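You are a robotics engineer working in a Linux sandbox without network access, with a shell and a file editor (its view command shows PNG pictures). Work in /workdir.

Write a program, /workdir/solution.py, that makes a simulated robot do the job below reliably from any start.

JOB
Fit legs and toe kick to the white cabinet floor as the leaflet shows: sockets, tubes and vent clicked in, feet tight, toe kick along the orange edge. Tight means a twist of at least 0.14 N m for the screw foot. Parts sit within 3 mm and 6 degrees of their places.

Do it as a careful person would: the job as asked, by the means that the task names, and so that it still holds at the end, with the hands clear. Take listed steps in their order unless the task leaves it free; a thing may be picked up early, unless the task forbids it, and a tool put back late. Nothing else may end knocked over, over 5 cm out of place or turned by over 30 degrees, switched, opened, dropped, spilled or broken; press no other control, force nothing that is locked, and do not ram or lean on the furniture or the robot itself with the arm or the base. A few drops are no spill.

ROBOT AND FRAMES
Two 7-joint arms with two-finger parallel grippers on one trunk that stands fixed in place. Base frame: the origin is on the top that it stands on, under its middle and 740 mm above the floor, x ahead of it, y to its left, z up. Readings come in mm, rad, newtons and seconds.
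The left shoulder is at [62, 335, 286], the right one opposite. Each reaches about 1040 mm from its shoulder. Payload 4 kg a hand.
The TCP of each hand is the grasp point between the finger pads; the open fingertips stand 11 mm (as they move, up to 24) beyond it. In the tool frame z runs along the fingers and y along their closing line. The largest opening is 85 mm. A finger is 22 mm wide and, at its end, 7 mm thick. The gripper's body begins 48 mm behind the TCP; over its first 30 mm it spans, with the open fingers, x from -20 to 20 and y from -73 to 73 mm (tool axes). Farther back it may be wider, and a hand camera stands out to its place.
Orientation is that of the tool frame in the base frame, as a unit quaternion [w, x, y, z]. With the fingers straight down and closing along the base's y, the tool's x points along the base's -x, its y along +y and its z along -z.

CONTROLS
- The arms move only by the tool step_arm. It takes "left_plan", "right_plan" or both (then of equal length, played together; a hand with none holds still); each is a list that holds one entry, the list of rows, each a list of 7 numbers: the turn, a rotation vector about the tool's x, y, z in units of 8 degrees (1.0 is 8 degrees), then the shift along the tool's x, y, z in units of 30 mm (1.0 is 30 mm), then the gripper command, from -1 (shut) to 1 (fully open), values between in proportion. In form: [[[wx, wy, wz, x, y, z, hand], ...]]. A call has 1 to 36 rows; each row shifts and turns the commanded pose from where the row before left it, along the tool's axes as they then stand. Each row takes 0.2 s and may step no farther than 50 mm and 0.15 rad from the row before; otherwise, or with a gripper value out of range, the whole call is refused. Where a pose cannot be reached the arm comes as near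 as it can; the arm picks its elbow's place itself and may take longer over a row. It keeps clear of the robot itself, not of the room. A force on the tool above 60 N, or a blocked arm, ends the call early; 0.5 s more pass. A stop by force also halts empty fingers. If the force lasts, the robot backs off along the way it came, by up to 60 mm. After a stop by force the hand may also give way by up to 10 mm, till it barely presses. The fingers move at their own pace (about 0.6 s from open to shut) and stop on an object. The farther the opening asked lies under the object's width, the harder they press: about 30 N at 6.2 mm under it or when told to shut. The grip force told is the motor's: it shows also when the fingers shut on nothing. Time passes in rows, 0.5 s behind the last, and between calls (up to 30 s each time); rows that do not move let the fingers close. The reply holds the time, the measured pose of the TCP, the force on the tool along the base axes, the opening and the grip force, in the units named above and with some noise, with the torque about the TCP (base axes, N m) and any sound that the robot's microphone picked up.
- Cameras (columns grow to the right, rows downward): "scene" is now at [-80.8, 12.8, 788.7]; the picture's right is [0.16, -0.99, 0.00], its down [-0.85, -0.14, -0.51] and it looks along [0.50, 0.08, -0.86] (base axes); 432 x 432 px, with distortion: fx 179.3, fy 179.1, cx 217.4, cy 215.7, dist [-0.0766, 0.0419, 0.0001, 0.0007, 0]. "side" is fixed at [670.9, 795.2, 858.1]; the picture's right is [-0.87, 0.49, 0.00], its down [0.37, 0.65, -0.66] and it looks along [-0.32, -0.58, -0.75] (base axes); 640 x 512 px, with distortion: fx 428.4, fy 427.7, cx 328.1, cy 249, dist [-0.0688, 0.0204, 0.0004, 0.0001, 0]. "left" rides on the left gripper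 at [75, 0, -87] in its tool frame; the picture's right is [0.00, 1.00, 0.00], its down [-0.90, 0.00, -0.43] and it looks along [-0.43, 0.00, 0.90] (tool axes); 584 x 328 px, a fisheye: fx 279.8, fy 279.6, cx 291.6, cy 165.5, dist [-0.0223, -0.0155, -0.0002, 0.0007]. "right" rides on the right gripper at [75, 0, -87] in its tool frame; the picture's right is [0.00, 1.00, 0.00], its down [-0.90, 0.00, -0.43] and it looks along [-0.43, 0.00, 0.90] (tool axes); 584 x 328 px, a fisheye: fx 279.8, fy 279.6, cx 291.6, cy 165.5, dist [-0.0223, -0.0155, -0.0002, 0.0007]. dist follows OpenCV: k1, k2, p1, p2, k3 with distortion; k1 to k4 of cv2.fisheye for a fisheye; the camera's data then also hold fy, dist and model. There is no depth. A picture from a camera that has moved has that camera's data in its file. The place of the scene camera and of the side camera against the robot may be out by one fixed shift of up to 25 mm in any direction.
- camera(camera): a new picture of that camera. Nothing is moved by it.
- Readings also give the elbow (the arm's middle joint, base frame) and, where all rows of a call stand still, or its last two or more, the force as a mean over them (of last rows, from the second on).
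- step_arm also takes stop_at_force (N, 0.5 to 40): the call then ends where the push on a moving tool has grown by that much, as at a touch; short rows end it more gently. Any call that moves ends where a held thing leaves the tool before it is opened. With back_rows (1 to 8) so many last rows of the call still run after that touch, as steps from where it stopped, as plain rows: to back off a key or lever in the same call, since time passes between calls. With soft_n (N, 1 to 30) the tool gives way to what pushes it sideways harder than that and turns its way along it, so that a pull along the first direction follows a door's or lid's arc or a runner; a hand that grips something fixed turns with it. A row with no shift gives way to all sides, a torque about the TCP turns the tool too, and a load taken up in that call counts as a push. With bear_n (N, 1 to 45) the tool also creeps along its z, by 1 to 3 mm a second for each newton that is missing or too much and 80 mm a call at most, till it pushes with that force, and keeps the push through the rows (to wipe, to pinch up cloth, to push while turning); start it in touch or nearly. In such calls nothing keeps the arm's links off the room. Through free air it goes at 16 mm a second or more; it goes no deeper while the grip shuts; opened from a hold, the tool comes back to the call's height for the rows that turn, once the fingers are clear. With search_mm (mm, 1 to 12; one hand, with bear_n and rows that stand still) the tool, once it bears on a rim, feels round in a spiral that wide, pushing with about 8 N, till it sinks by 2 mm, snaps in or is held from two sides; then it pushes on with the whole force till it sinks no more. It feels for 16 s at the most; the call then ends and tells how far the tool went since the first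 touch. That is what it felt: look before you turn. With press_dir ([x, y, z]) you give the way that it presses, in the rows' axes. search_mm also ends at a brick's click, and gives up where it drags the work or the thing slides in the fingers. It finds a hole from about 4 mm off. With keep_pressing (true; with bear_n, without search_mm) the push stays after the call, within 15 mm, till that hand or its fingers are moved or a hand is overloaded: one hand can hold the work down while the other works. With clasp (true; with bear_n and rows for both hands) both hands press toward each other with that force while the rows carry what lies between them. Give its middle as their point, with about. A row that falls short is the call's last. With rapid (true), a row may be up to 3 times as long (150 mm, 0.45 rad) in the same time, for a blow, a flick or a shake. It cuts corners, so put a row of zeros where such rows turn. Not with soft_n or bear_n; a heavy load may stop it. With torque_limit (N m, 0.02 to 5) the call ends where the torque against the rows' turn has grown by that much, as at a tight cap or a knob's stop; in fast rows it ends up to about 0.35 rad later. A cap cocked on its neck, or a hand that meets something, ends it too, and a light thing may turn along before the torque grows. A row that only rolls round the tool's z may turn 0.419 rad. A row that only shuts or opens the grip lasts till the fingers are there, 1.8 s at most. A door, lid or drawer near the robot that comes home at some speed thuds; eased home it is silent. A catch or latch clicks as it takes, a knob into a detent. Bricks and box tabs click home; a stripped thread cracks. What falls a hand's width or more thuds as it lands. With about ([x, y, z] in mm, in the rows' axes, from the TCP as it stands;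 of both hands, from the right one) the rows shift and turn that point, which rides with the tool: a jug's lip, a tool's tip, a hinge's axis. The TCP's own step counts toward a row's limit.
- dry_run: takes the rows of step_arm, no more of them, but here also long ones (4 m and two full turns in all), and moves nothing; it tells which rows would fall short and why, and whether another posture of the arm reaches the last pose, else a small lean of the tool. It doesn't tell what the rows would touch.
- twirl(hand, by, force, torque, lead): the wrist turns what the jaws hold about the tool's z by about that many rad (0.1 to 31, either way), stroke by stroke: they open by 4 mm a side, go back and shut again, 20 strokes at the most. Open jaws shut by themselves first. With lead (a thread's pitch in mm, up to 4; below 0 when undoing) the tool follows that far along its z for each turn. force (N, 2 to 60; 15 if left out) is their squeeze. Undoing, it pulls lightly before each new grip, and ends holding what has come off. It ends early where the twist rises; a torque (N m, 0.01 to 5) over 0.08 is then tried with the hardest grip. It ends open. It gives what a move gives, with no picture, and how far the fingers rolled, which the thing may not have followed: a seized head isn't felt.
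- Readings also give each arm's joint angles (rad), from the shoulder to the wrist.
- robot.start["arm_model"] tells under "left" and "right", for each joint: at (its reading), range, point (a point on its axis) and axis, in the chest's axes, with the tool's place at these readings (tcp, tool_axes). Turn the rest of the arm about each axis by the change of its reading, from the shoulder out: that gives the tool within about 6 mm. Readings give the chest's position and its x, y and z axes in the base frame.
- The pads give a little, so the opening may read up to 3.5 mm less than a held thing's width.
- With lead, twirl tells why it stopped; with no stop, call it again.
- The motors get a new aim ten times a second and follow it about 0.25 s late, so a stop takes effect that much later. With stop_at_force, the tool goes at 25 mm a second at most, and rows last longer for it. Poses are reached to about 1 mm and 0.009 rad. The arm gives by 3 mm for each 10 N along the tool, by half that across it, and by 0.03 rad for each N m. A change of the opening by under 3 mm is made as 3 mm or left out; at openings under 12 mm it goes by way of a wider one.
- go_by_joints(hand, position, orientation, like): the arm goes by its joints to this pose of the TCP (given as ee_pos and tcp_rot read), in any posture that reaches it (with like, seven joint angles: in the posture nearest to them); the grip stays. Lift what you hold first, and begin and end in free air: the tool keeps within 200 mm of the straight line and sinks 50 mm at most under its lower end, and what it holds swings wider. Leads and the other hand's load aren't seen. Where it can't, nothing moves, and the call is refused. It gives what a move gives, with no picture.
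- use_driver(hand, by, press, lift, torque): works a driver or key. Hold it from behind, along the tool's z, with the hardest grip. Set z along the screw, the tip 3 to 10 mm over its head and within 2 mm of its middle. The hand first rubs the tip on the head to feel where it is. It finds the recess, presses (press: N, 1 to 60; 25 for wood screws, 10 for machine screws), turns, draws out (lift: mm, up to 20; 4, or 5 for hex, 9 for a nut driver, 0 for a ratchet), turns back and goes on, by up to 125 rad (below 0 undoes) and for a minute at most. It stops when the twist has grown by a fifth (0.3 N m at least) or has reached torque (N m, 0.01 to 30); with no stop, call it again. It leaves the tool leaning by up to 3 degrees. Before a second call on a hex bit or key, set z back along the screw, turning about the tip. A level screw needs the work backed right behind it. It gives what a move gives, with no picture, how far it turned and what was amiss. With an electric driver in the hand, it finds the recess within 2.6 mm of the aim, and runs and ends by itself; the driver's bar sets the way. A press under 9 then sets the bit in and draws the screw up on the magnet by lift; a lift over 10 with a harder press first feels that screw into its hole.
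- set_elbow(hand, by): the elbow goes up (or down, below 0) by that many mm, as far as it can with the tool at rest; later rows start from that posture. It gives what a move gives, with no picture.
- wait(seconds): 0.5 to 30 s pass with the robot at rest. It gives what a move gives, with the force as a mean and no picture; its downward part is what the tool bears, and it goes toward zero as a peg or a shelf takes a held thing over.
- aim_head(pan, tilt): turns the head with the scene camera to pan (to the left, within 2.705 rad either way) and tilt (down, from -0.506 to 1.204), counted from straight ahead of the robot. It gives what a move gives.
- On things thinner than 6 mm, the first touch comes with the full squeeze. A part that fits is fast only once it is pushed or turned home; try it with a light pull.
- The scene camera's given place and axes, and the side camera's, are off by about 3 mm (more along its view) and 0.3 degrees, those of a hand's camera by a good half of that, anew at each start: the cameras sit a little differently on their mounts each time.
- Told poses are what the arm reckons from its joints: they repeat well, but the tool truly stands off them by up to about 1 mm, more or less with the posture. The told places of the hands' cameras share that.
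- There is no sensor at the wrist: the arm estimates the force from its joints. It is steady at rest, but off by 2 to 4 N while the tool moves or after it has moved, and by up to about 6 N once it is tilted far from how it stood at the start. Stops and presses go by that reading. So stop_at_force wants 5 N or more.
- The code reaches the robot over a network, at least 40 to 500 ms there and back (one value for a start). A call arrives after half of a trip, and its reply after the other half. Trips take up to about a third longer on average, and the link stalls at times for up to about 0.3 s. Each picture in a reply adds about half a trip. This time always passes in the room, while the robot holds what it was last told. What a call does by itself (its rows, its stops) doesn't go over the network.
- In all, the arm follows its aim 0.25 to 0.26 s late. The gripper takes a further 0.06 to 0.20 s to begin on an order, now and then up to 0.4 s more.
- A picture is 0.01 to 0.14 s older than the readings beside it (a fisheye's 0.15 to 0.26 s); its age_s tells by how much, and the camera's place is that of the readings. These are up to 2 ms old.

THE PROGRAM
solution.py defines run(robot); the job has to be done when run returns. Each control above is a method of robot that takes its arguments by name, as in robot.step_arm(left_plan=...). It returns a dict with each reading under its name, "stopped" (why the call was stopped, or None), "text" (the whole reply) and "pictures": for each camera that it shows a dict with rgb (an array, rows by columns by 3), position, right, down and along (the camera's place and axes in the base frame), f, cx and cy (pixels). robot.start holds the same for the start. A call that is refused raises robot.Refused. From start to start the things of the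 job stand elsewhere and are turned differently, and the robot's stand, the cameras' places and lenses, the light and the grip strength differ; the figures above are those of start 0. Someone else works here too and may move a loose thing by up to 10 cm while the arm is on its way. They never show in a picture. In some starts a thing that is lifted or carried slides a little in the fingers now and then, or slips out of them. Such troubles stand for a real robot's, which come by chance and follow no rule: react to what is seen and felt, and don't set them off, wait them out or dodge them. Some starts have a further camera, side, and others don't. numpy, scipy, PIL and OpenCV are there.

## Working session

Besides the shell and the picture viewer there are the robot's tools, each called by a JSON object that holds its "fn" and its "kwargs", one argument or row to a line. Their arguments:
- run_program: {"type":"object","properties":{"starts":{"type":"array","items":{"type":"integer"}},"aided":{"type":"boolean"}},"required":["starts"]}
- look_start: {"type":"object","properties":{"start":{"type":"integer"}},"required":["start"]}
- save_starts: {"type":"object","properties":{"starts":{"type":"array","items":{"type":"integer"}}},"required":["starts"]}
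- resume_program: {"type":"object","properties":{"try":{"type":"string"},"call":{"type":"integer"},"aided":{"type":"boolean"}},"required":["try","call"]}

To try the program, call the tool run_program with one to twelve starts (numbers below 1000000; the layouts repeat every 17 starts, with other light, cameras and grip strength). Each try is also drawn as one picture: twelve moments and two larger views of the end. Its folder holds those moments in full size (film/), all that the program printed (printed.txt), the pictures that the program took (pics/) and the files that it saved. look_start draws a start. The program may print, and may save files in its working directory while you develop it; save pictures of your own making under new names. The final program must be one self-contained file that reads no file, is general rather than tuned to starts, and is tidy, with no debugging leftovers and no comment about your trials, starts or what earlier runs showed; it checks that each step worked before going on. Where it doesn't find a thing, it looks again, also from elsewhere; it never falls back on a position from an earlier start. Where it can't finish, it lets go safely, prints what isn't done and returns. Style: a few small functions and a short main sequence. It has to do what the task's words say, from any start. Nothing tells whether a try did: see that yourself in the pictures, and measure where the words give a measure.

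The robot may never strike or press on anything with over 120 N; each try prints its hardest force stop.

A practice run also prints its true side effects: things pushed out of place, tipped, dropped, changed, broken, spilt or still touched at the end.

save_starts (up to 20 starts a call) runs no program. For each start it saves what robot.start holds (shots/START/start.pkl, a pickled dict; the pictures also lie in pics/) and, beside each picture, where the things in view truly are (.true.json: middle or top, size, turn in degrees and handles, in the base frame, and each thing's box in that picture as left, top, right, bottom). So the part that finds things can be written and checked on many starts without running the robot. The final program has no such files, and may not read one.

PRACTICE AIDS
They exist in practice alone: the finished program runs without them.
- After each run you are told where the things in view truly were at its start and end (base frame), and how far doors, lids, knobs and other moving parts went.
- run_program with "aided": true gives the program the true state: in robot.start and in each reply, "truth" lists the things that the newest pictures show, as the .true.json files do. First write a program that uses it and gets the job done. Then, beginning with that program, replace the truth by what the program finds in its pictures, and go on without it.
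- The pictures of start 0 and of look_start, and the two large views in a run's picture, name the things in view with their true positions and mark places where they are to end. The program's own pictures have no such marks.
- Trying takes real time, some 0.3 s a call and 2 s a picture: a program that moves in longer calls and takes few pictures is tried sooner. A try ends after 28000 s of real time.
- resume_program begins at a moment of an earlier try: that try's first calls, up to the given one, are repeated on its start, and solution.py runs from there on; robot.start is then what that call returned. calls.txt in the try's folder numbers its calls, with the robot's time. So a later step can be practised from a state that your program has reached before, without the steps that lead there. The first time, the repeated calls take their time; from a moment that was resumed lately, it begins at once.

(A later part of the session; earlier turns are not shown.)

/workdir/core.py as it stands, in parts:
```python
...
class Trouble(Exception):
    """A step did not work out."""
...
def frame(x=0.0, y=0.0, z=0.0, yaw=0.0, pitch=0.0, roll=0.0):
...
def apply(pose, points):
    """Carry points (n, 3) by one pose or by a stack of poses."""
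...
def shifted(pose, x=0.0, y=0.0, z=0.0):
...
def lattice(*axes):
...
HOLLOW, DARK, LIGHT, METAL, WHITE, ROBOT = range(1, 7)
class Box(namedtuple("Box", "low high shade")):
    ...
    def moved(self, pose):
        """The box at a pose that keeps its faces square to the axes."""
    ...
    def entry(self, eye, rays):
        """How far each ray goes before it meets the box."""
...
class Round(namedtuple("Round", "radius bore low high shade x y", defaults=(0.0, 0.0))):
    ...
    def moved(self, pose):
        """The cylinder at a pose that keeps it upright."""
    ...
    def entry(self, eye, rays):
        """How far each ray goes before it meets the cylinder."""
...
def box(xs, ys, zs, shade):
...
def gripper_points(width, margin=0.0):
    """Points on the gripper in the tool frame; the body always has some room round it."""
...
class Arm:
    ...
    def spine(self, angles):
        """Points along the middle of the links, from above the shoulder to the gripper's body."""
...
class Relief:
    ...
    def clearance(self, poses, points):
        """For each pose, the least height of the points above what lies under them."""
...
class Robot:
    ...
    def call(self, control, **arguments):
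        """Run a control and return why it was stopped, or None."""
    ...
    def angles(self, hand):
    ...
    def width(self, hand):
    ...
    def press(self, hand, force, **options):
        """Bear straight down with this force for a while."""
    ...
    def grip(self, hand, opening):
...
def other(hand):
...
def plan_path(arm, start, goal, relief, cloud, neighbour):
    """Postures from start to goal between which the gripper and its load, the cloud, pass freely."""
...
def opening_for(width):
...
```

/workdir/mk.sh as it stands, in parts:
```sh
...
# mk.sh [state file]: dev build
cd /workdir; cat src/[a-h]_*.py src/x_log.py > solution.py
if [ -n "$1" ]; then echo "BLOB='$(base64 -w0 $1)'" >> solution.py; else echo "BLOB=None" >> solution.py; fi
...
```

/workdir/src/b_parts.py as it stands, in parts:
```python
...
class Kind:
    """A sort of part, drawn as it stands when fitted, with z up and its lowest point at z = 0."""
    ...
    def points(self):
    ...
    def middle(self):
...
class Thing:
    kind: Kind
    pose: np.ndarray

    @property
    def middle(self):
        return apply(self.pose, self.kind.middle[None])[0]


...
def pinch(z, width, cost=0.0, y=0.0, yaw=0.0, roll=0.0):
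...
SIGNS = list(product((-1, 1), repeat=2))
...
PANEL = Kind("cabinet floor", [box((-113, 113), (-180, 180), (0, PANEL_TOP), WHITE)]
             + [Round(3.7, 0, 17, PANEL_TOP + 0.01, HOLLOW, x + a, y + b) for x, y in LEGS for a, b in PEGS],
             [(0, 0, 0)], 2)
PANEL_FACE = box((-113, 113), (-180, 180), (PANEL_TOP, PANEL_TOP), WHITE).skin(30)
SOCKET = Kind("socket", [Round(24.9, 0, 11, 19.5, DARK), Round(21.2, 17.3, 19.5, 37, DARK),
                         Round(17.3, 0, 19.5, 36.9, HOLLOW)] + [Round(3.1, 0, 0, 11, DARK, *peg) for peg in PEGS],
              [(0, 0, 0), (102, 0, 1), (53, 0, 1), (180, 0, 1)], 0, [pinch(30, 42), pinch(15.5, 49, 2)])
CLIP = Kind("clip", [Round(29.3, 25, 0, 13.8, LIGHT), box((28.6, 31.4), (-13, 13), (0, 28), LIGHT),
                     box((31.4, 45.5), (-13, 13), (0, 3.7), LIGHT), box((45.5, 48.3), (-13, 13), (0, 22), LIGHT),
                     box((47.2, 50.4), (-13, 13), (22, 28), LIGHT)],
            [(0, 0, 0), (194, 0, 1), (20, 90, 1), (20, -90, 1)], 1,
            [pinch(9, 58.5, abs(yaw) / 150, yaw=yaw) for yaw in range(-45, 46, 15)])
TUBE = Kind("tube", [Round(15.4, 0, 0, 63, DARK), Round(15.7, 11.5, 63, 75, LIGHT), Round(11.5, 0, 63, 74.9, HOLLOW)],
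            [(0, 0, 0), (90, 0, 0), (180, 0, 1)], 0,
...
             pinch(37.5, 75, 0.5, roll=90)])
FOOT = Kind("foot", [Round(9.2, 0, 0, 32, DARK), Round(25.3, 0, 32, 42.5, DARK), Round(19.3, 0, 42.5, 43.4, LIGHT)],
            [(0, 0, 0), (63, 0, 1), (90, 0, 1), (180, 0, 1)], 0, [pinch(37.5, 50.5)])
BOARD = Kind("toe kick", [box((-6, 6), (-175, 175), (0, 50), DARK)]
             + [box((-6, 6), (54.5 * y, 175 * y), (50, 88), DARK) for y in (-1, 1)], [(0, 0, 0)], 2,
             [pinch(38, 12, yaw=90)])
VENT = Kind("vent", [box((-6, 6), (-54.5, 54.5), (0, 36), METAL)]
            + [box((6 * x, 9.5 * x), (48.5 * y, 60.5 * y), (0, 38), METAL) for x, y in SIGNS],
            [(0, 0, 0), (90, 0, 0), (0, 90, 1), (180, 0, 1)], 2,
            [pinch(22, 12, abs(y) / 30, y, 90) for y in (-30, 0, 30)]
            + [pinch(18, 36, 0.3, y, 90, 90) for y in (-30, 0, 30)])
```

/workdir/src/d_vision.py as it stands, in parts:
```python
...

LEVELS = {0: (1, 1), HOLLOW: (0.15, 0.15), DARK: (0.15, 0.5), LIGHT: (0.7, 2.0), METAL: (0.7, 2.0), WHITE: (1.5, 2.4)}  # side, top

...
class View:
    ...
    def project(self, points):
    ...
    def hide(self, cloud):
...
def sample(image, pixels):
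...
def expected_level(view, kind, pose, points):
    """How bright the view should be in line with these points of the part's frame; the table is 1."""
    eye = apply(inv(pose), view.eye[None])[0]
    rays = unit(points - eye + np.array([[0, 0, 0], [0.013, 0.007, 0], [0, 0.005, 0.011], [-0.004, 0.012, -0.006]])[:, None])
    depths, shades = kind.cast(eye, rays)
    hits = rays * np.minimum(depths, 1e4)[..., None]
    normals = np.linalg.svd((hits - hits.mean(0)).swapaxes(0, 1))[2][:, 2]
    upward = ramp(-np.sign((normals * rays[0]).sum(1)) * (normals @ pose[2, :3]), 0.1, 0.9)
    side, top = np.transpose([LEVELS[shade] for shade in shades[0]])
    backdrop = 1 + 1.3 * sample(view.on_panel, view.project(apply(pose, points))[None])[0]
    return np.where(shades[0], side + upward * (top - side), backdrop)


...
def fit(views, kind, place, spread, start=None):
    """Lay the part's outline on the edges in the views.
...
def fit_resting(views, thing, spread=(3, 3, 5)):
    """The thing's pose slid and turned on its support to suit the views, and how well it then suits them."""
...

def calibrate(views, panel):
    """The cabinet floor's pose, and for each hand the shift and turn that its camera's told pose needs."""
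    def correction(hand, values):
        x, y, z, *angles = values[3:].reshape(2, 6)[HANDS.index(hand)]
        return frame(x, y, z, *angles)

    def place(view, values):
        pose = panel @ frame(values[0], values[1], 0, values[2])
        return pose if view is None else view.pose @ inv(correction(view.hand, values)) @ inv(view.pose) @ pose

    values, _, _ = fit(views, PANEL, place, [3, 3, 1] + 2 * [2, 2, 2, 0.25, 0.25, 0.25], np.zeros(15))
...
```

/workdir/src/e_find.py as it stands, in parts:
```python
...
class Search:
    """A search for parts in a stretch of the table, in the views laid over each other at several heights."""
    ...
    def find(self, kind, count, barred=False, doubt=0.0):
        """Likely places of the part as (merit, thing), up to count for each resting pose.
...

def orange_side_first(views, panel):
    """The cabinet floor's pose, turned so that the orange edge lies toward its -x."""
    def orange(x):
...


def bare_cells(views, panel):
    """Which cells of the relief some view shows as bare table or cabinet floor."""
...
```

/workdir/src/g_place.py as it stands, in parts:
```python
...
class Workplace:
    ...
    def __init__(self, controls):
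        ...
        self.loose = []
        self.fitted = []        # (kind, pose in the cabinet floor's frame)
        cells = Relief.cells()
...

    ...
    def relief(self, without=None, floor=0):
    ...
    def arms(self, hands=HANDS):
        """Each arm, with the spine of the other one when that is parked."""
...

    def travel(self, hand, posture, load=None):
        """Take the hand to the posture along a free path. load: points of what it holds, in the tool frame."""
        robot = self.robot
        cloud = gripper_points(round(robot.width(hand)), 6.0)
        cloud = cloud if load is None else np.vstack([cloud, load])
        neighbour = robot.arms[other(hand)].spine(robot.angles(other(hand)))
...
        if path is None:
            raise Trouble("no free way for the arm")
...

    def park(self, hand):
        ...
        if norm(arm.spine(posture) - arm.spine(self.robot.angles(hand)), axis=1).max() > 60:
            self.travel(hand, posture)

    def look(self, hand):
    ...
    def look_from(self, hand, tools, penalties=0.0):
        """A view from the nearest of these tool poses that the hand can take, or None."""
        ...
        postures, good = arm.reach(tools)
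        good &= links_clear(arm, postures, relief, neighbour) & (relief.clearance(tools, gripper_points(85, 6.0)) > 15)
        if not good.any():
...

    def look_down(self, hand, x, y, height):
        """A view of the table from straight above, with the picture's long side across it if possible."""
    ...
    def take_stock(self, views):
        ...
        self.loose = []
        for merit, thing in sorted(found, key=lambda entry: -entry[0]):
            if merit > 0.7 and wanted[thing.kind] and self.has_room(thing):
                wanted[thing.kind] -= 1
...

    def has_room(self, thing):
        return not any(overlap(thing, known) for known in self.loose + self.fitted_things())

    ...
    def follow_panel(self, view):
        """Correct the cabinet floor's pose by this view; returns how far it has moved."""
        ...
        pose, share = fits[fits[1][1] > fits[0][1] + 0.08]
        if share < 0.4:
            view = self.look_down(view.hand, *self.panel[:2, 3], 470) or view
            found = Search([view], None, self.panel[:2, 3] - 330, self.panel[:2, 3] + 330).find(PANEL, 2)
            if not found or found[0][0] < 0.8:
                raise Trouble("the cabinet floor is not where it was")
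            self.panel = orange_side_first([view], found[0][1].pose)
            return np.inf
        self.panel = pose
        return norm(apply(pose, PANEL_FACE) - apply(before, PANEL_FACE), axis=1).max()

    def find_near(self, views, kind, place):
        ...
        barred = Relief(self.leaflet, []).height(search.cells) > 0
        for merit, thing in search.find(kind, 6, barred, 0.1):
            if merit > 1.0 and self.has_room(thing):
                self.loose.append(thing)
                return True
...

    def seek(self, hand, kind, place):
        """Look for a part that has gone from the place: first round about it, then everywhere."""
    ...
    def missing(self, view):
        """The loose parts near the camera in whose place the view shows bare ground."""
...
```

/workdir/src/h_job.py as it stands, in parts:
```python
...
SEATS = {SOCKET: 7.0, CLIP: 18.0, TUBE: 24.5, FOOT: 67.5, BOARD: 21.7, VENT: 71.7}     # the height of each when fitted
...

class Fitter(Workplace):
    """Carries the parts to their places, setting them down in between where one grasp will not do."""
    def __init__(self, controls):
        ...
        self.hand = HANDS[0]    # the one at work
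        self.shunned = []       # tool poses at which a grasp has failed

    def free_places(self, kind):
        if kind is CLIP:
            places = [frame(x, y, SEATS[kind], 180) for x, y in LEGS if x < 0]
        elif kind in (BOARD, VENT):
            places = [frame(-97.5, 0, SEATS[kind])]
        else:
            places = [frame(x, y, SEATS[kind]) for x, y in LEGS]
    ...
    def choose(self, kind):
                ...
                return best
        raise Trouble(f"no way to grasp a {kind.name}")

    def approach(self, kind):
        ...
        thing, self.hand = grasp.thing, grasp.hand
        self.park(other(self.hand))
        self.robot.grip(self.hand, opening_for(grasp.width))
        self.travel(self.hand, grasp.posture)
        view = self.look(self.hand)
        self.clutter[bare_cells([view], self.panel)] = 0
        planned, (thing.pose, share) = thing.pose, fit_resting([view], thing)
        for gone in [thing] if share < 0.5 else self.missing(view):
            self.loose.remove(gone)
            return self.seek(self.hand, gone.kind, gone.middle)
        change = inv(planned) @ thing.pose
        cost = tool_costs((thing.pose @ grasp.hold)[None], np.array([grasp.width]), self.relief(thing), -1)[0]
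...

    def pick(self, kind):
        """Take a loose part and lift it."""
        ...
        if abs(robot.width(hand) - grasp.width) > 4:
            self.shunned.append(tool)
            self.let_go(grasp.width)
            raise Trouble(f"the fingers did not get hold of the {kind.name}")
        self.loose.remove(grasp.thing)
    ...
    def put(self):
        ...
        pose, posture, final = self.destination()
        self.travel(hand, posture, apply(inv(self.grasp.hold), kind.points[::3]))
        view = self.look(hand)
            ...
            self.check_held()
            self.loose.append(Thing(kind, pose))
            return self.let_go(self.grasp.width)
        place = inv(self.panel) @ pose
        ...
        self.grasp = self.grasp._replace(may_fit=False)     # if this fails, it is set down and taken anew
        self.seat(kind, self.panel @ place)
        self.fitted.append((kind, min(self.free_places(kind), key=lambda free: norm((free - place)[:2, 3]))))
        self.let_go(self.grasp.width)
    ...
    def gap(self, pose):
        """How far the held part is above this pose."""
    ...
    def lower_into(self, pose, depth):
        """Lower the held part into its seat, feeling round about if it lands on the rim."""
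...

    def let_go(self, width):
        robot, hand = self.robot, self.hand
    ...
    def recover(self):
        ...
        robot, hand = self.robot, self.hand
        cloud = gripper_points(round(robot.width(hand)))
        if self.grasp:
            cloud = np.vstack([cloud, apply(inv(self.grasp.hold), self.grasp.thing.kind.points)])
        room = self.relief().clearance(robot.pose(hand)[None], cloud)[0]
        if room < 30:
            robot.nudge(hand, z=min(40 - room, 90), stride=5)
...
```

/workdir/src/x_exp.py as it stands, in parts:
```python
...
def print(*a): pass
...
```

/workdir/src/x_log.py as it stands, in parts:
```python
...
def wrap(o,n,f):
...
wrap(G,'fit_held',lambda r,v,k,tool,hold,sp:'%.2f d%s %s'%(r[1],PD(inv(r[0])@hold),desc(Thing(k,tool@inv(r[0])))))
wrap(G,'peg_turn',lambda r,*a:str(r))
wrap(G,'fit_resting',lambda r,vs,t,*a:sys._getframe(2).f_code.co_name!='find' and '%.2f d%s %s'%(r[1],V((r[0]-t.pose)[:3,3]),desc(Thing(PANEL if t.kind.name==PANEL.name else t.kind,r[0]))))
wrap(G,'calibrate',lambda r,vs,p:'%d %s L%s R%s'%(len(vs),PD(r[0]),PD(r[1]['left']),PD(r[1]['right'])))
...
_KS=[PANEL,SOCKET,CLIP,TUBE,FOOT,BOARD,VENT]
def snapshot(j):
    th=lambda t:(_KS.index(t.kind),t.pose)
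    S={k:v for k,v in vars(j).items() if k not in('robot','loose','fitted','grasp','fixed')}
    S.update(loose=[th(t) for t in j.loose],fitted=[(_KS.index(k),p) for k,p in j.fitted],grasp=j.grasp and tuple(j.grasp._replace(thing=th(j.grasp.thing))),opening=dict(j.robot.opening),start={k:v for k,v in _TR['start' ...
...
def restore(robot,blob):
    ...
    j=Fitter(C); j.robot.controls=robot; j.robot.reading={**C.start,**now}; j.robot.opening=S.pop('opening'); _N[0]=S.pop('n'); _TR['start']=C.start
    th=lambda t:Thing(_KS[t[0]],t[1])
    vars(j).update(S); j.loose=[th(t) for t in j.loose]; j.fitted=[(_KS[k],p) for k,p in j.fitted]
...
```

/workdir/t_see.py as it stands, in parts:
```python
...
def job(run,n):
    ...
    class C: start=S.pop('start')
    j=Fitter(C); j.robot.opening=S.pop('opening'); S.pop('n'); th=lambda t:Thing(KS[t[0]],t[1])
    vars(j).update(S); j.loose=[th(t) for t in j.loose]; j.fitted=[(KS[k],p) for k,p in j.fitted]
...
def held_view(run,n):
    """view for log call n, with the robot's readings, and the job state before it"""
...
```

```bash
cd /workdir; python3 - <<'E'
p='src/b_parts.py'; s=open(p).read()
a=s.index('VENT = Kind(')
s=s[:a]+'''VENT = Kind("vent", [box((-6, 6), (-54.5, 54.5), (0, 38), METAL)]
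            + [box((6.5 * x, 9.5 * x), (48 * y, 60.5 * y), (0, 38), METAL) for x, y in SIGNS],
            [(0, 0, 0), (90, 0, 0), (0, 90, 1), (0, -90, 1)], 2,
            [pinch(22, 12, abs(y) / 30, y, 90) for y in (-30, 0, 30)]
            + [pinch(19, 38, 0.3, y, 90, 90) for y in (-30, 0, 30)])
'''
s=s.replace("[(0, 0, 0), (90, 0, 0), (0, 90, 1), (0, -90, 1)], 2","[(0, 0, 0), (90, 0, 0), (0, 90, 1)], 2")
s=s.replace('''    pose: np.ndarray

''','''    pose: np.ndarray
    sure: bool = False      # whether it was set down here or has been looked at twice

''')
open(p,'w').write(s)

p='src/d_vision.py'; s=open(p).read()
s=s.replace("METAL: (0.7, 2.0)","METAL: (0.55, 2.0)")
s=s.replace("backdrop = 1 + 1.3 * sample(","backdrop = 1 + 1.3 * (kind.name != PANEL.name) * sample(")
s=s.replace('''def calibrate(''','''def chamfer_is_down(view, pose):
    """Whether the lead-in chamfer of a vent lying on its face is where the pose has it, at the bottom."""
    eye = apply(inv(pose), view.eye[None])[0]
    face = lattice([-6.5 * np.sign(eye[0])], np.sign(eye[1]) * np.arange(57, 59.6, 0.5), np.arange(1, 37.1, 0.25))[0]
    levels = sample(view.level, view.project(apply(pose, face))).mean(0)
    steps = abs(levels[4:] - levels[:-4])
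    return steps[2:14].max() > steps[-14:-2].max()


def calibrate(''')
open(p,'w').write(s)

p='src/g_place.py'; s=open(p).read()
s=s.replace('''        self.fitted = []  ''','''        self.doubted = []       # parts that were not there at a closer look, or could not be grasped
        self.load = np.zeros((0, 3))    # points of what the hand at work holds, in the tool frame
        self.fitted = []  ''')
s=s.replace('''    def travel(self, hand, posture, load=None):
        """Take the hand to the posture along a free path. load: points of what it holds, in the tool frame."""
        robot = self.robot
        cloud = gripper_points(round(robot.width(hand)), 6.0)
        cloud = cloud if load is None else np.vstack([cloud, load])
        neighbour = robot.arms[other(hand)].spine(robot.angles(other(hand)))
        path = plan_path(robot.arms[hand], robot.angles(hand), posture, self.relief(floor=45), cloud, neighbour)
''','''    def cloud(self, hand):
        """Points round the gripper, in the tool frame."""
        return gripper_points(round(self.robot.width(hand)), 6.0)

    def travel(self, hand, posture):
        """Take the hand to the posture along a free path."""
        robot = self.robot
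        neighbour = robot.arms[other(hand)].spine(robot.angles(other(hand)))
        path = plan_path(robot.arms[hand], robot.angles(hand), posture, self.relief(floor=45), self.cloud(hand), neighbour)
''')
s=s.replace('''        self.load = np.zeros((0, 3))    # points of what the hand at work holds, in the tool frame
''','')
s=s.replace("relief.clearance(tools, gripper_points(85, 6.0)) > 15","relief.clearance(tools, self.cloud(hand)) > 15")
s=s.replace('''        for merit, thing in sorted(found, key=lambda entry: -entry[0]):
            if merit > 0.7 and''','''        for merit, thing in self.ranked(found):
            if merit > 0.7 and''')
s=s.replace('''    def has_room(''','''    def ranked(self, found):
        """The finds as (merit, thing), best first, with less merit for each time that the like was doubted."""
        doubts = [sum(alike(thing, doubted) for doubted in self.doubted) for _, thing in found]
        return sorted(((merit - 0.2 * doubt, thing) for (merit, thing), doubt in zip(found, doubts)), key=lambda entry: -entry[0])

    def has_room(''')
s=s.replace('''        for merit, thing in search.find(kind, 6, barred, 0.1):
            if merit > 1.0 and self.has_room(thing):
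''','''        for merit, thing in self.ranked(search.find(kind, 6, barred, 0.1)):
            if merit > 0.85 and self.has_room(thing):
                thing.sure = any(alike(thing, doubted) for doubted in self.doubted)
''')
s=s.replace('''        if share < 0.4:
            view = self.look_down(view.hand, *self.panel[:2, 3], 470) or view
            found = Search([view], None, self.panel[:2, 3] - 330, self.panel[:2, 3] + 330).find(PANEL, 2)
            if not found or found[0][0] < 0.8:
                raise Trouble("the cabinet floor is not where it was")
            self.panel = orange_side_first([view], found[0][1].pose)
            return np.inf
        self.panel = pose
        return norm(apply(pose, PANEL_FACE) - apply(before, PANEL_FACE), axis=1).max()
''','''        self.panel = pose if share > 0.35 else self.seek_panel(view.hand)
        return norm(apply(self.panel, PANEL_FACE) - apply(before, PANEL_FACE), axis=1).max()

    def seek_panel(self, hand):
        """Look for the cabinet floor from high above, after it has been moved."""
        view = self.look_down(hand, *self.panel[:2, 3], 470)
        if view is None:
            raise Trouble("the cabinet floor is not where it was")
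        assembly, shifts = self.assembly().kind, lattice(*2 * [np.arange(-100, 101, 25)], [0]).reshape(-1, 3)
        fits = [fit_resting([view], Thing(assembly, shifted(self.panel, *shift)), (10, 10, 6)) for shift in shifts]
        return max(fits, key=lambda entry: entry[1])[0]
''')
open(p,'w').write(s)

p='src/e_find.py'; s=open(p).read()
s=s.replace('''def orange_side_first''','''def alike(a, b):
    return a.kind is b.kind and norm(a.middle - b.middle) < 8 and abs(a.pose[2, 2] - b.pose[2, 2]) < 0.2


def orange_side_first''')
open(p,'w').write(s)

p='src/h_job.py'; s=open(p).read()
a=s.index("SEATS = "); b=s.index("class Fitter")
s=s[:a]+'''SEATS = {SOCKET: 7.0, CLIP: 18.0, TUBE: 24.5, FOOT: 71.3, BOARD: 21.7, VENT: 71.7}     # the height of each when fitted
DEPTHS = {SOCKET: 11.0, CLIP: 8.5, TUBE: 19.5, FOOT: 28.2, BOARD: 24.3, VENT: 38.0}    # and that of its seat's rim above it
PITCH, TIGHT = 3.0, 0.22    # the lead of a foot's thread in mm, and the twist in N m that it is turned to


'''+s[b:]
s=s.replace('''        self.shunned = []  ''','''        self.examined = None    # the vent, once it is known which way up it is
        self.shunned = []  ''')
s=s.replace('''    def free_places(self, kind):
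        if kind is CLIP:''','''    def cloud(self, hand):
        """Points round the gripper and on what it holds, in the tool frame."""
        if self.grasp is None or hand != self.hand:
            return super().cloud(hand)
        return np.vstack([super().cloud(hand), apply(inv(self.grasp.hold), self.grasp.thing.kind.points[::3])])

    def free_places(self, kind):
        if kind is CLIP:''')
s=s.replace('''        elif kind in (BOARD, VENT):
            places = [frame(-97.5, 0, SEATS[kind])]
''','''        elif kind is BOARD:
            places = [frame(-97.5, 0, SEATS[kind])]
        elif kind is VENT:
            places = [frame(*dict(self.fitted).get(BOARD, np.eye(4))[:2, 3], SEATS[kind])]
''')
s=s.replace('''        raise Trouble(f"no way to grasp a {kind.name}")
''','''        self.doubted += things
        self.loose = [thing for thing in self.loose if thing not in things]
        raise Trouble(f"no way to grasp a {kind.name}")
''')
a=s.index("        self.park(other(self.hand))\n        self.robot.grip"); b=s.index("        change = inv(planned)")
s=s[:a]+'''        self.park(other(self.hand))
        self.robot.grip(self.hand, opening_for(grasp.width))
        if kind is VENT and thing is not self.examined and abs(thing.pose[2, 0]) > 0.9:
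            return self.examine(thing)
        self.travel(self.hand, grasp.posture)
        planned = thing.pose
        if not self.confirm(self.look(self.hand), thing):
            return None
'''+s[b:]
s=s.replace('''    def pick(self''','''    def confirm(self, view, thing):
        """Correct the thing's pose by this close view. If it or a part near it has gone, seek that and return False."""
        self.clutter[bare_cells([view], self.panel)] = 0
        pose, share = fit_resting([view], thing, (1.5, 1.5, 3) if thing.sure else (3, 3, 5))
        lost = self.missing(view)
        if share > (0.25 if thing.sure else 0.5):
            thing.pose, lost = pose, [part for part in lost if part is not thing or share < 0.5]
        else:
            lost.insert(0, thing)
        for part in lost[:1]:
            self.loose.remove(part)
            self.doubted.append(part)
            self.seek(view.hand, part.kind, part.middle)
        return not lost

    def examine(self, vent):
        """Look at a flat vent from one end to see which way up it is."""
        level = frame(*vent.middle, yaw=np.degrees(np.arctan2(vent.pose[1, 1], vent.pose[0, 1])))
        ends, leans, rises = lattice((0, 180), (15, 0, 30), (75, 105)).reshape(-1, 3).T
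        tools = np.array([level @ frame(yaw=end) @ frame(-50, 0, rise, pitch=180 - lean)
                          for end, lean, rise in zip(ends, leans, rises)])
        view = self.look_from(self.hand, tools, abs(leans - 15) / 10 + rises / 20)
        if view is None or self.confirm(view, vent):
            self.examined = vent
            if view and not chamfer_is_down(view, vent.pose):
                vent.pose = vent.pose @ frame(z=38, roll=180)

    def pick(self''')
s=s.replace('''            self.shunned.append(tool)
''','''            self.shunned.append(tool)
            grasp.thing.sure = False
''')
s=s.replace("self.travel(hand, posture, apply(inv(self.grasp.hold), kind.points[::3]))","self.travel(hand, posture)")
s=s.replace('''            self.loose.append(Thing(kind, pose))
''','''            self.grasp.thing.pose, self.grasp.thing.sure = pose, True
            self.loose.append(self.grasp.thing)
''')
s=s.replace('''        self.seat(kind, self.panel @ place)
''','''        seat = {CLIP: self.slip_on, FOOT: self.screw_in, BOARD: self.slip_on}.get(kind, self.snap_in)
        seat(self.panel @ place, DEPTHS[kind])
''')
s=s.replace('''    def let_go(''','''    def slip_on(self, pose, depth):
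        """Lower the held part to the bottom of a seat that it only rests in."""
        self.lower_into(pose, depth)
        if self.gap(pose) > 2:
            self.robot.press(self.hand, 8)
        if self.gap(pose) > 4:
            raise Trouble(f"the {self.grasp.thing.kind.name} does not go all the way down")

    def screw_in(self, pose, depth):
        """Put the held foot into its tube and turn it till it is tight."""
        self.lower_into(pose, depth)
        if self.gap(pose) > depth - 8:
            raise Trouble("the foot does not go into its tube")
        for _ in range(3):
            stopped = self.robot.call("twirl", hand=self.hand, by=24, force=20, torque=TIGHT, lead=PITCH)
            if stopped and "rose" in stopped:
                return
        raise Trouble("the foot does not get tight")

    def centre_board(self):
        """Look where the toe kick is along the cabinet floor, and slide it to the middle if need be."""
        robot, hand = self.robot, self.hand
        over = robot.angles(hand), self.last_hold
        for _ in range(4):
            view = self.look_down(hand, *apply(self.panel, np.array([[-70.0, 0, 0]]))[0, :2], 360)
            self.follow_panel(view)
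            return

    def let_go(''')
s=s.replace('''        cloud = gripper_points(round(robot.width(hand)))
        if self.grasp:
            cloud = np.vstack([cloud, apply(inv(self.grasp.hold), self.grasp.thing.kind.points)])
        room = self.relief().clearance(robot.pose(hand)[None], cloud)[0]
''','''        room = self.relief().clearance(robot.pose(hand)[None], self.cloud(hand))[0]
''')
a=s.index("    def centre_board"); b=s.index("    def let_go")
s=s[:a]+'''    def measure_board(self):
        """Look at the fitted toe kick from above and note where it is; returns how far it is off the middle."""
        view = self.look_down(self.hand, *apply(self.panel, np.array([[-60.0, 0, 0]]))[0, :2], 370)
        if view is None:
            raise Trouble("the toe kick cannot be looked at")
        front = [(kind, pose) for kind, pose in self.fitted if kind in (BOARD, VENT)]
        self.fitted = [entry for entry in self.fitted if entry[0] not in (BOARD, VENT)]
        board = dict(front)[BOARD]
        self.follow_panel(view)
        (x, y), share, _ = fit([view], BOARD, lambda _, values: self.panel @ shifted(board, *values), (0.5, 3))
        self.fitted += [(kind, shifted(pose, x, y)) for kind, pose in front]
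        return board[1, 3] + y, share

'''+s[b:]
open(p,'w').write(s)

p='src/x_log.py'; s=open(p).read()
s=s.replace("th=lambda t:(_KS.index(t.kind),t.pose)","th=lambda t:(_KS.index(t.kind),t.pose,t.sure)")
s=s.replace("not in('robot','loose','fitted','grasp','fixed')","not in('robot','loose','fitted','grasp','fixed','doubted','examined')")
s=s.replace("th=lambda t:Thing(_KS[t[0]],t[1])","th=lambda t:Thing(_KS[t[0]],*t[1:])")
s=s.replace("wrap(G,'peg_turn'","wrap(G,'chamfer_is_down',lambda r,*a:str(r))\nwrap(G,'peg_turn'")
s=s.replace("sys._getframe(2).f_code.co_name!='find'","sys._getframe(2).f_code.co_name not in('find','seek_panel')")
open(p,'w').write(s)
E
sed -i 's/th=lambda t:Thing(KS\[t\[0\]\],t\[1\])/th=lambda t:Thing(KS[t[0]],*t[1:])/' t_see.py
cat > t_pan.py <<'E'
from t_see import *
import time
for run in sys.argv[1:]:
    lines=open(glob.glob(f'runs/{run}*/log.txt')[0]).read().split('\n'); n=None; seen=set()
    for l in lines:
        if ' cam ' in l: n=int(l.split()[0])
        m=re.search(r'fit_resting ([\d.]+) .*cabinet floor\((.*?)\) yaw(\S+) .* T\((.*?)\) y(\S+)',l)
        if m and n not in seen:
            seen.add(n); v,j=held_view(run,n)
            if not j.grasp: continue
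            true=np.array(eval(m[2]))-eval(m[4]); v.hide(apply(v.tool@inv(j.grasp.hold),j.grasp.thing.kind.points))
            j.fitted=[(k,shifted(p,z=SEATS[k]-p[2,3])) for k,p in j.fitted]
            out=[]
            for sp in ((1.5,1.5,.5),(8,8,3)):
                P,sh=fit_resting([v],j.assembly(),sp); out.append('%.2f %s %.1f'%(sh,(P[:2,3]-true[:2]).round(1),np.degrees(np.arctan2(P[1,0],P[0,0]))-90-float(m[5])))
            print(n,j.grasp.thing.kind.name,'old',m[1],m[4],'new',*out)
E
python3 t_pan.py 015 017 019
```

```text
70 socket old 0.90 1.1,0.1,0.0 new 0.91 [1.  0.3] -0.5 0.90 [1.  0.3] -0.6
96 socket old 0.92 1.6,-0.2,0.0 new 0.94 [ 1.6 -0.2] -0.1 0.93 [ 1.4 -0.3] -0.0
99 socket old 0.93 1.4,-0.4,0.0 new 0.95 [ 1.3 -0.4] -0.1 0.95 [ 1.3 -0.4] -0.1
121 socket old 0.75 1.4,-0.4,0.0 new 0.79 [ 1.4 -0.4] 0.0 0.80 [ 1.4 -0.4] 0.0
148 socket old 0.73 1.4,-0.3,0.0 new 0.80 [ 1.1 -0.2] 0.1 0.80 [ 1.1 -0.2] 0.1
174 clip old 0.75 0.6,0.0,0.0 new 0.76 [0.6 0. ] -0.4 0.76 [0.6 0. ] -0.4
362 tube old 0.67 0.8,0.8,0.0 new 0.70 [0.9 0.9] -0.3 0.70 [0.9 0.9] -0.3
389 tube old 0.63 0.7,-0.1,0.0 new 0.62 [ 0.7 -0.1] -0.3 0.62 [ 0.5 -0.1] -0.4
433 tube old 0.52 0.6,0.0,0.0 new 0.66 [ 0.3 -0.1] -0.4 0.65 [ 0.3 -0.1] -0.4
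217 clip old 0.63 1.2,0.5,0.0 new 0.67 [1.2 0.4] -0.2 0.67 [1.2 0.5] -0.2
238 tube old 0.65 0.9,1.0,0.0 new 0.68 [1. 1.] -0.2 0.68 [1.  1.1] -0.2
261 tube old 0.64 0.9,-0.0,0.0 new 0.64 [ 0.9 -0. ] -0.2 0.64 [ 0.7 -0. ] -0.3
304 tube old 0.55 0.2,-0.2,0.0 new 0.61 [ 0.3 -0.1] -0.1 0.60 [ 0.3 -0.1] -0.1
349 tube old 0.64 0.8,0.5,0.0 new 0.72 [0.6 0.1] -0.4 0.68 [0.1 0. ] -0.2
370 foot old 0.45 1.0,-0.4,0.0 new 0.48 [ 1.  -0.4] -0.2 0.47 [ 1.  -0.4] -0.2
402 foot old 0.22 -6.2,0.1,0.0 new 0.24 [-2.7 -0.1] 1.6 0.52 [ 1.1 -1. ] -0.3
405 foot old 0.63 0.5,-1.1,0.0 new 0.65 [ 0.6 -1.2] -0.3 0.65 [ 0.6 -1.2] -0.3
442 foot old 0.30 -1.0,-2.9,0.0 new 0.38 [-1.  -1.4] 1.0 0.51 [ 0.7 -0.8] 0.1
445 foot old 0.36 1.0,-1.0,0.0 new 0.51 [ 0.7 -0.8] 0.1 0.51 [ 0.7 -0.8] 0.1
451 foot old 0.35 0.8,-1.1,0.0 new 0.50 [ 0.4 -0.9] 0.1 0.50 [ 0.4 -0.9] 0.1
457 foot old 0.35 1.0,-1.0,0.0 new 0.51 [ 0.7 -0.9] 0.1 0.50 [ 0.7 -0.9] 0.1
463 foot old 0.34 0.8,-1.3,0.0 new 0.49 [ 0.5 -1.2] 0.1 0.50 [ 0.5 -1.2] 0.1
469 foot old 0.35 0.9,-1.1,0.0 new 0.51 [ 0.6 -1. ] 0.1 0.51 [ 0.6 -1. ] 0.1
475 foot old 0.35 0.9,-1.1,0.0 new 0.51 [ 0.7 -1. ] 0.1 0.51 [ 0.7 -1. ] 0.1
481 foot old 0.35 0.9,-1.0,0.0 new 0.51 [ 0.6 -0.9] 0.1 0.51 [ 0.6 -0.9] 0.1
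487 foot old 0.34 1.1,-1.0,0.0 new 0.52 [ 0.8 -0.8] 0.1 0.52 [ 0.8 -0.8] 0.1
572 foot old 0.47 1.0,-0.8,0.0 new 0.49 [ 0.9 -0.6] -0.0 0.48 [ 0.9 -0.6] -0.0
629 foot old 0.41 1.4,-0.1,0.0 new 0.50 [ 1.6 -0.1] -0.0 0.50 [ 1.6 -0.1] -0.0
664 toe kick old 0.58 0.4,-0.1,0.0 new 0.60 [ 0.3 -0. ] 0.4 0.60 [0.3 0.1] 0.3
```

```bash
cd /workdir; ls; ls src; wc -l src/*; cat mk.sh; cat src/a_geom.py src/b_parts.py
```

```text
__pycache__
core.py
dev.py
ex0.py
kin0.py
lg.sh
lib0.py
mk.sh
mv0.py
pics
runs
sheet.py
shots
sm.sh
solution.py
src
start0
t_cal.py
t_dim.py
t_find.py
t_mask.py
t_pan.py
t_plan.py
t_see.py
t_vent.py
truth.py
v
a_geom.py
b_parts.py
c_arm.py
d_vision.py
e_find.py
f_plan.py
g_place.py
h_job.py
x_exp.py
x_full.py
x_log.py
x_survey.py
  164 src/a_geom.py
  103 src/b_parts.py
  212 src/c_arm.py
  242 src/d_vision.py
  157 src/e_find.py
   89 src/f_plan.py
  193 src/g_place.py
  314 src/h_job.py
   33 src/x_exp.py
   34 src/x_full.py
   74 src/x_log.py
   32 src/x_survey.py
 1647 total
#!/bin/bash
# mk.sh [state file]: dev build
cd /workdir; cat src/[a-h]_*.py src/x_log.py > solution.py
if [ -n "$1" ]; then echo "BLOB='$(base64 -w0 $1)'" >> solution.py; else echo "BLOB=None" >> solution.py; fi
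cat src/x_exp.py >> solution.py; python3 -m py_compile solution.py
"""Fit sockets, clips, tubes, feet, toe kick and vent to the cabinet floor.

Lengths are in mm, poses are 4x4 matrices in the base frame, and angles given to frame() are in degrees.
"""
from collections import namedtuple
from dataclasses import dataclass, field
from functools import cached_property, lru_cache
from itertools import product

import cv2
import numpy as np
from numpy.linalg import inv, norm
from scipy.spatial.transform import Rotation

HANDS = ("left", "right")


class Trouble(Exception):
    """A step did not work out."""


# ---------------------------------------------------------------- frames

def frame(x=0.0, y=0.0, z=0.0, yaw=0.0, pitch=0.0, roll=0.0):
    pose = np.eye(4)
    pose[:3, :3] = Rotation.from_euler("ZYX", [yaw, pitch, roll], degrees=True).as_matrix()
    pose[:3, 3] = x, y, z
    return pose


def apply(pose, points):
    """Carry points (n, 3) by one pose or by a stack of poses."""
    return points @ pose[..., :3, :3].swapaxes(-1, -2) + pose[..., None, :3, 3]


def shifted(pose, x=0.0, y=0.0, z=0.0):
    moved = pose.copy()
    moved[..., :3, 3] += x, y, z
    return moved


def turn_of(pose):
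    return Rotation.from_matrix(pose[..., :3, :3]).as_rotvec()


def unit(vectors):
    return vectors / np.maximum(norm(vectors, axis=-1, keepdims=True), 1e-9)


def lattice(*axes):
    return np.stack(np.meshgrid(*axes, indexing="ij"), -1)


# ---------------------------------------------------------------- solids

HOLLOW, DARK, LIGHT, METAL, WHITE, ROBOT = range(1, 7)


class Box(namedtuple("Box", "low high shade")):
    def edges(self, spacing, eye=None):
        """Points along the edges, and the edges' directions."""
        points, ways = [], []
        for axis in range(3):
            ticks = [[a, b] for a, b in zip(self.low, self.high)]
            count = int(np.ceil((self.high[axis] - self.low[axis]) / spacing))
            ticks[axis] = np.linspace(*ticks[axis], 2 * count + 1)[1::2]
            points.append(lattice(*ticks).reshape(-1, 3))
            ways.append(np.tile(np.eye(3)[axis], (4 * count, 1)))
        return np.vstack(points), np.vstack(ways)

    def skin(self, spacing):
        ticks = [np.linspace(a, b, int(np.ceil((b - a) / spacing)) + 1) for a, b in zip(self.low, self.high)]
        points = lattice(*ticks).reshape(-1, 3)
        return points[((points == self.low) | (points == self.high)).any(1)]

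    def moved(self, pose):
        """The box at a pose that keeps its faces square to the axes."""
        return Box(*np.sort(apply(pose, np.array([self.low, self.high])), axis=0), self.shade)

    def entry(self, eye, rays):
        """How far each ray goes before it meets the box."""
        a, b = (self.low - eye) / rays, (self.high - eye) / rays
        near, far = np.minimum(a, b).max(-1), np.maximum(a, b).min(-1)
        return np.where((near < far) & (far > 0), near, np.inf)


class Round(namedtuple("Round", "radius bore low high shade x y", defaults=(0.0, 0.0))):
    """A cylinder along z; hollow if the radius of its bore is above zero."""

    def edges(self, spacing, eye=None):
        """Points along the rims and the two outlines seen from the eye, and their directions."""
        points, ways = [], []
        for radius, z in product({self.radius, self.bore} - {0}, (self.low, self.high)):
            angles = np.linspace(0, 2 * np.pi, max(12, int(2 * np.pi * radius / spacing)), endpoint=False)
            points.append(np.c_[radius * np.cos(angles), radius * np.sin(angles), 0 * angles + z])
            ways.append(np.c_[-np.sin(angles), np.cos(angles), 0 * angles])
        if eye is not None:
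            x, y = eye[0] - self.x, eye[1] - self.y
            half = np.arccos(min(1.0, self.radius / (np.hypot(x, y) + 1e-9)))
            heights = np.arange(self.low + spacing / 2, self.high, spacing)
            for angle in np.arctan2(y, x) + np.array([-half, half]):
                points.append(lattice([self.radius * np.cos(angle)], [self.radius * np.sin(angle)], heights)[0, 0])
                ways.append(np.tile([0.0, 0.0, 1.0], (len(heights), 1)))
        return np.vstack(points) + [self.x, self.y, 0], np.vstack(ways)

    def skin(self, spacing):
        angles = np.linspace(0, 2 * np.pi, 4 * int(np.ceil(1.6 * self.radius / spacing)), endpoint=False)
        heights = np.linspace(self.low, self.high, int(np.ceil((self.high - self.low) / spacing)) + 1)
        angles, heights = lattice(angles, heights).reshape(-1, 2).T
        return np.c_[self.x + self.radius * np.cos(angles), self.y + self.radius * np.sin(angles), heights]

    def moved(self, pose):
        """The cylinder at a pose that keeps it upright."""
        x, y, z = apply(pose, np.array([[self.x, self.y, 0]]))[0]
        return self._replace(low=self.low + z, high=self.high + z, x=x, y=y)

    def entry(self, eye, rays):
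        """How far each ray goes before it meets the cylinder."""
        offset, flat = eye[:2] - (self.x, self.y), rays[..., :2]
        square = (flat ** 2).sum(-1)
        middle = -(flat @ offset) / square
        miss = offset @ offset - middle ** 2 * square
        outer, inner = (np.sqrt(np.maximum(r * r - miss, 0) / square) for r in (self.radius, self.bore))
        a, b = (self.low - eye[2]) / rays[..., 2], (self.high - eye[2]) / rays[..., 2]
        near, far = np.maximum(np.minimum(a, b), middle - outer), np.minimum(np.maximum(a, b), middle + outer)
        near = np.where(abs(near - middle) < inner, middle + inner, near)
        return np.where((near < far) & (far > 0), near, np.inf)


def box(xs, ys, zs, shade):
    return Box(*np.sort(np.array([xs, ys, zs], float)).T, shade)


# ---------------------------------------------------------------- the gripper

def tip_reach(width):
    """How far the fingertips stand beyond the TCP at this opening."""
    return 24 - 13 * (min(width, 85) / 85) ** 2.7


def finger_solids(width):
    tip, half = tip_reach(width), width / 2
    solids = []
    for side in (-1, 1):
        solids += [box((-11, 11), (side * half, side * (half + 7.5)), (tip - 38, tip), ROBOT),
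                   box((-13, 13), (side * (half + 5), side * (half + 15)), (tip - 50, tip - 18), ROBOT),
                   box((-19, 19), (side * half, side * (half + 31)), (-50, tip - 42), ROBOT)]
    return solids


BODY = [box((-20, 20), (-73, 73), (-100, -48), ROBOT), box((-58, 66), (-40, 40), (-125, -79), ROBOT),
        box((64, 101), (-28, 28), (-118, -80), ROBOT), box((-46, 82), (-46, 46), (-185, -125), ROBOT)]


def grown(solid, margin):
    return Box(solid.low - margin, solid.high + margin, solid.shade)


@lru_cache(None)
def gripper_points(width, margin=0.0):
    """Points on the gripper in the tool frame; the body always has some room round it."""
    fingers = [grown(solid, margin).skin(6 if i % 3 == 0 else 14) for i, solid in enumerate(finger_solids(width))]
    return np.vstack(fingers + [grown(solid, 5 + margin).skin(24) for solid in BODY])


# ---------------------------------------------------------------- the parts

@dataclass(eq=False)
class Kind:
    """A sort of part, drawn as it stands when fitted, with z up and its lowest point at z = 0."""
    name: str
    solids: list
    leans: list                                 # (pitch, roll, whether it is unusual) of each way that it can rest
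    symmetry: int = 1                           # equal looks in a full turn about z; 0 for a round part
    pinches: list = field(default_factory=list)

    @cached_property
    def points(self):
        return np.vstack([solid.skin(5) for solid in self.solids])

    @cached_property
    def middle(self):
        return (self.points.min(0) + self.points.max(0)) / 2

    @cached_property
    def rests(self):
        """Its resting poses on the plane z = 0, with its middle over the origin."""
        rests = [frame(pitch=pitch, roll=roll) @ frame(*-self.middle) for pitch, roll, _ in self.leans]
        return [shifted(rest, z=-apply(rest, self.points)[:, 2].min()) for rest in rests]

    def yaws(self, rest, step):
        """The headings that look different in this resting pose."""
        if abs(rest[2, 2]) < 0.99:
            return np.arange(0, 360, step)
        return np.arange(0, 360 / self.symmetry, step) if self.symmetry else [0]

    @cached_property
    def grasps(self):
        """Tool poses in the part's frame, with the width and cost of each; only the part's looks tell them apart."""
        found = []
        for (origin, width, cost), tilt, side in product(self.pinches, range(-180, 180, 15), (0, 180)):
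            if not self.symmetry and (side or tilt and abs(origin[2, 1]) > 0.99):
                continue
            solids = finger_solids(width + 1.5) + BODY
            for depth in (9, 6.5, 4, 1.5):
                pose = origin @ frame(yaw=side) @ frame(pitch=tilt) @ frame(z=depth - tip_reach(width))
                points = apply(inv(pose), self.points)
                if not any(((points > s.low - [1, 0, 1]) & (points < s.high + [1, 0, 1])).all(1).any() for s in solids):
                    found.append((pose, width, cost + (9 - depth) / 12))
        return tuple(map(np.array, zip(*found)))

    def cast(self, eye, rays):
        """The depth and shade that rays from the eye meet, all in the part's frame."""
        depths = np.array([solid.entry(eye, rays + 1e-9) for solid in self.solids])
        depth = depths.min(0)
        return depth, np.where(depth < np.inf, np.array([solid.shade for solid in self.solids])[depths.argmin(0)], 0)


@dataclass(eq=False)
class Thing:
    kind: Kind
    pose: np.ndarray
    sure: bool = False      # whether it was set down here or has been looked at twice

    @property
    def middle(self):
        return apply(self.pose, self.kind.middle[None])[0]


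Pinch = namedtuple("Pinch", "pose width cost")      # origin between the pads, y along their closing line; cost of its use


def pinch(z, width, cost=0.0, y=0.0, yaw=0.0, roll=0.0):
    return Pinch(frame(0, y, z, yaw) @ frame(pitch=180) @ frame(roll=roll), width, cost)


SIGNS = list(product((-1, 1), repeat=2))
LEGS = [(59.0 * x, 125.0 * y) for x, y in SIGNS]    # the cabinet floor's x runs from its orange edge to its back
PEGS = [(13.5 * x, 13.5 * y) for x, y in SIGNS]
PANEL_TOP = 18.0

PANEL = Kind("cabinet floor", [box((-113, 113), (-180, 180), (0, PANEL_TOP), WHITE)]
             + [Round(3.7, 0, 17, PANEL_TOP + 0.01, HOLLOW, x + a, y + b) for x, y in LEGS for a, b in PEGS],
             [(0, 0, 0)], 2)
PANEL_FACE = box((-113, 113), (-180, 180), (PANEL_TOP, PANEL_TOP), WHITE).skin(30)
SOCKET = Kind("socket", [Round(24.9, 0, 11, 19.5, DARK), Round(21.2, 17.3, 19.5, 37, DARK),
                         Round(17.3, 0, 19.5, 36.9, HOLLOW)] + [Round(3.1, 0, 0, 11, DARK, *peg) for peg in PEGS],
              [(0, 0, 0), (102, 0, 1), (53, 0, 1), (180, 0, 1)], 0, [pinch(30, 42), pinch(15.5, 49, 2)])
CLIP = Kind("clip", [Round(29.3, 25, 0, 13.8, LIGHT), box((28.6, 31.4), (-13, 13), (0, 28), LIGHT),
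                     box((31.4, 45.5), (-13, 13), (0, 3.7), LIGHT), box((45.5, 48.3), (-13, 13), (0, 22), LIGHT),
                     box((47.2, 50.4), (-13, 13), (22, 28), LIGHT)],
            [(0, 0, 0), (194, 0, 1), (20, 90, 1), (20, -90, 1)], 1,
            [pinch(9, 58.5, abs(yaw) / 150, yaw=yaw) for yaw in range(-45, 46, 15)])
TUBE = Kind("tube", [Round(15.4, 0, 0, 63, DARK), Round(15.7, 11.5, 63, 75, LIGHT), Round(11.5, 0, 63, 74.9, HOLLOW)],
            [(0, 0, 0), (90, 0, 0), (180, 0, 1)], 0,
            [pinch(46, 31), pinch(58, 31, 0.3), pinch(68, 31, 0.8), pinch(30, 31, 0.5), pinch(9, 31, 1.2),
             pinch(37.5, 75, 0.5, roll=90)])
FOOT = Kind("foot", [Round(9.2, 0, 0, 32, DARK), Round(25.3, 0, 32, 42.5, DARK), Round(19.3, 0, 42.5, 43.4, LIGHT)],
            [(0, 0, 0), (63, 0, 1), (90, 0, 1), (180, 0, 1)], 0, [pinch(37.5, 50.5)])
BOARD = Kind("toe kick", [box((-6, 6), (-175, 175), (0, 50), DARK)]
             + [box((-6, 6), (54.5 * y, 175 * y), (50, 88), DARK) for y in (-1, 1)], [(0, 0, 0)], 2,
             [pinch(38, 12, yaw=90)])
VENT = Kind("vent", [box((-6, 6), (-54.5, 54.5), (0, 38), METAL)]
            + [box((6.5 * x, 9.5 * x), (48 * y, 60.5 * y), (0, 38), METAL) for x, y in SIGNS],
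            [(0, 0, 0), (90, 0, 0), (0, 90, 1)], 2,
            [pinch(22, 12, abs(y) / 30, y, 90) for y in (-30, 0, 30)]
            + [pinch(19, 38, 0.3, y, 90, 90) for y in (-30, 0, 30)])
```

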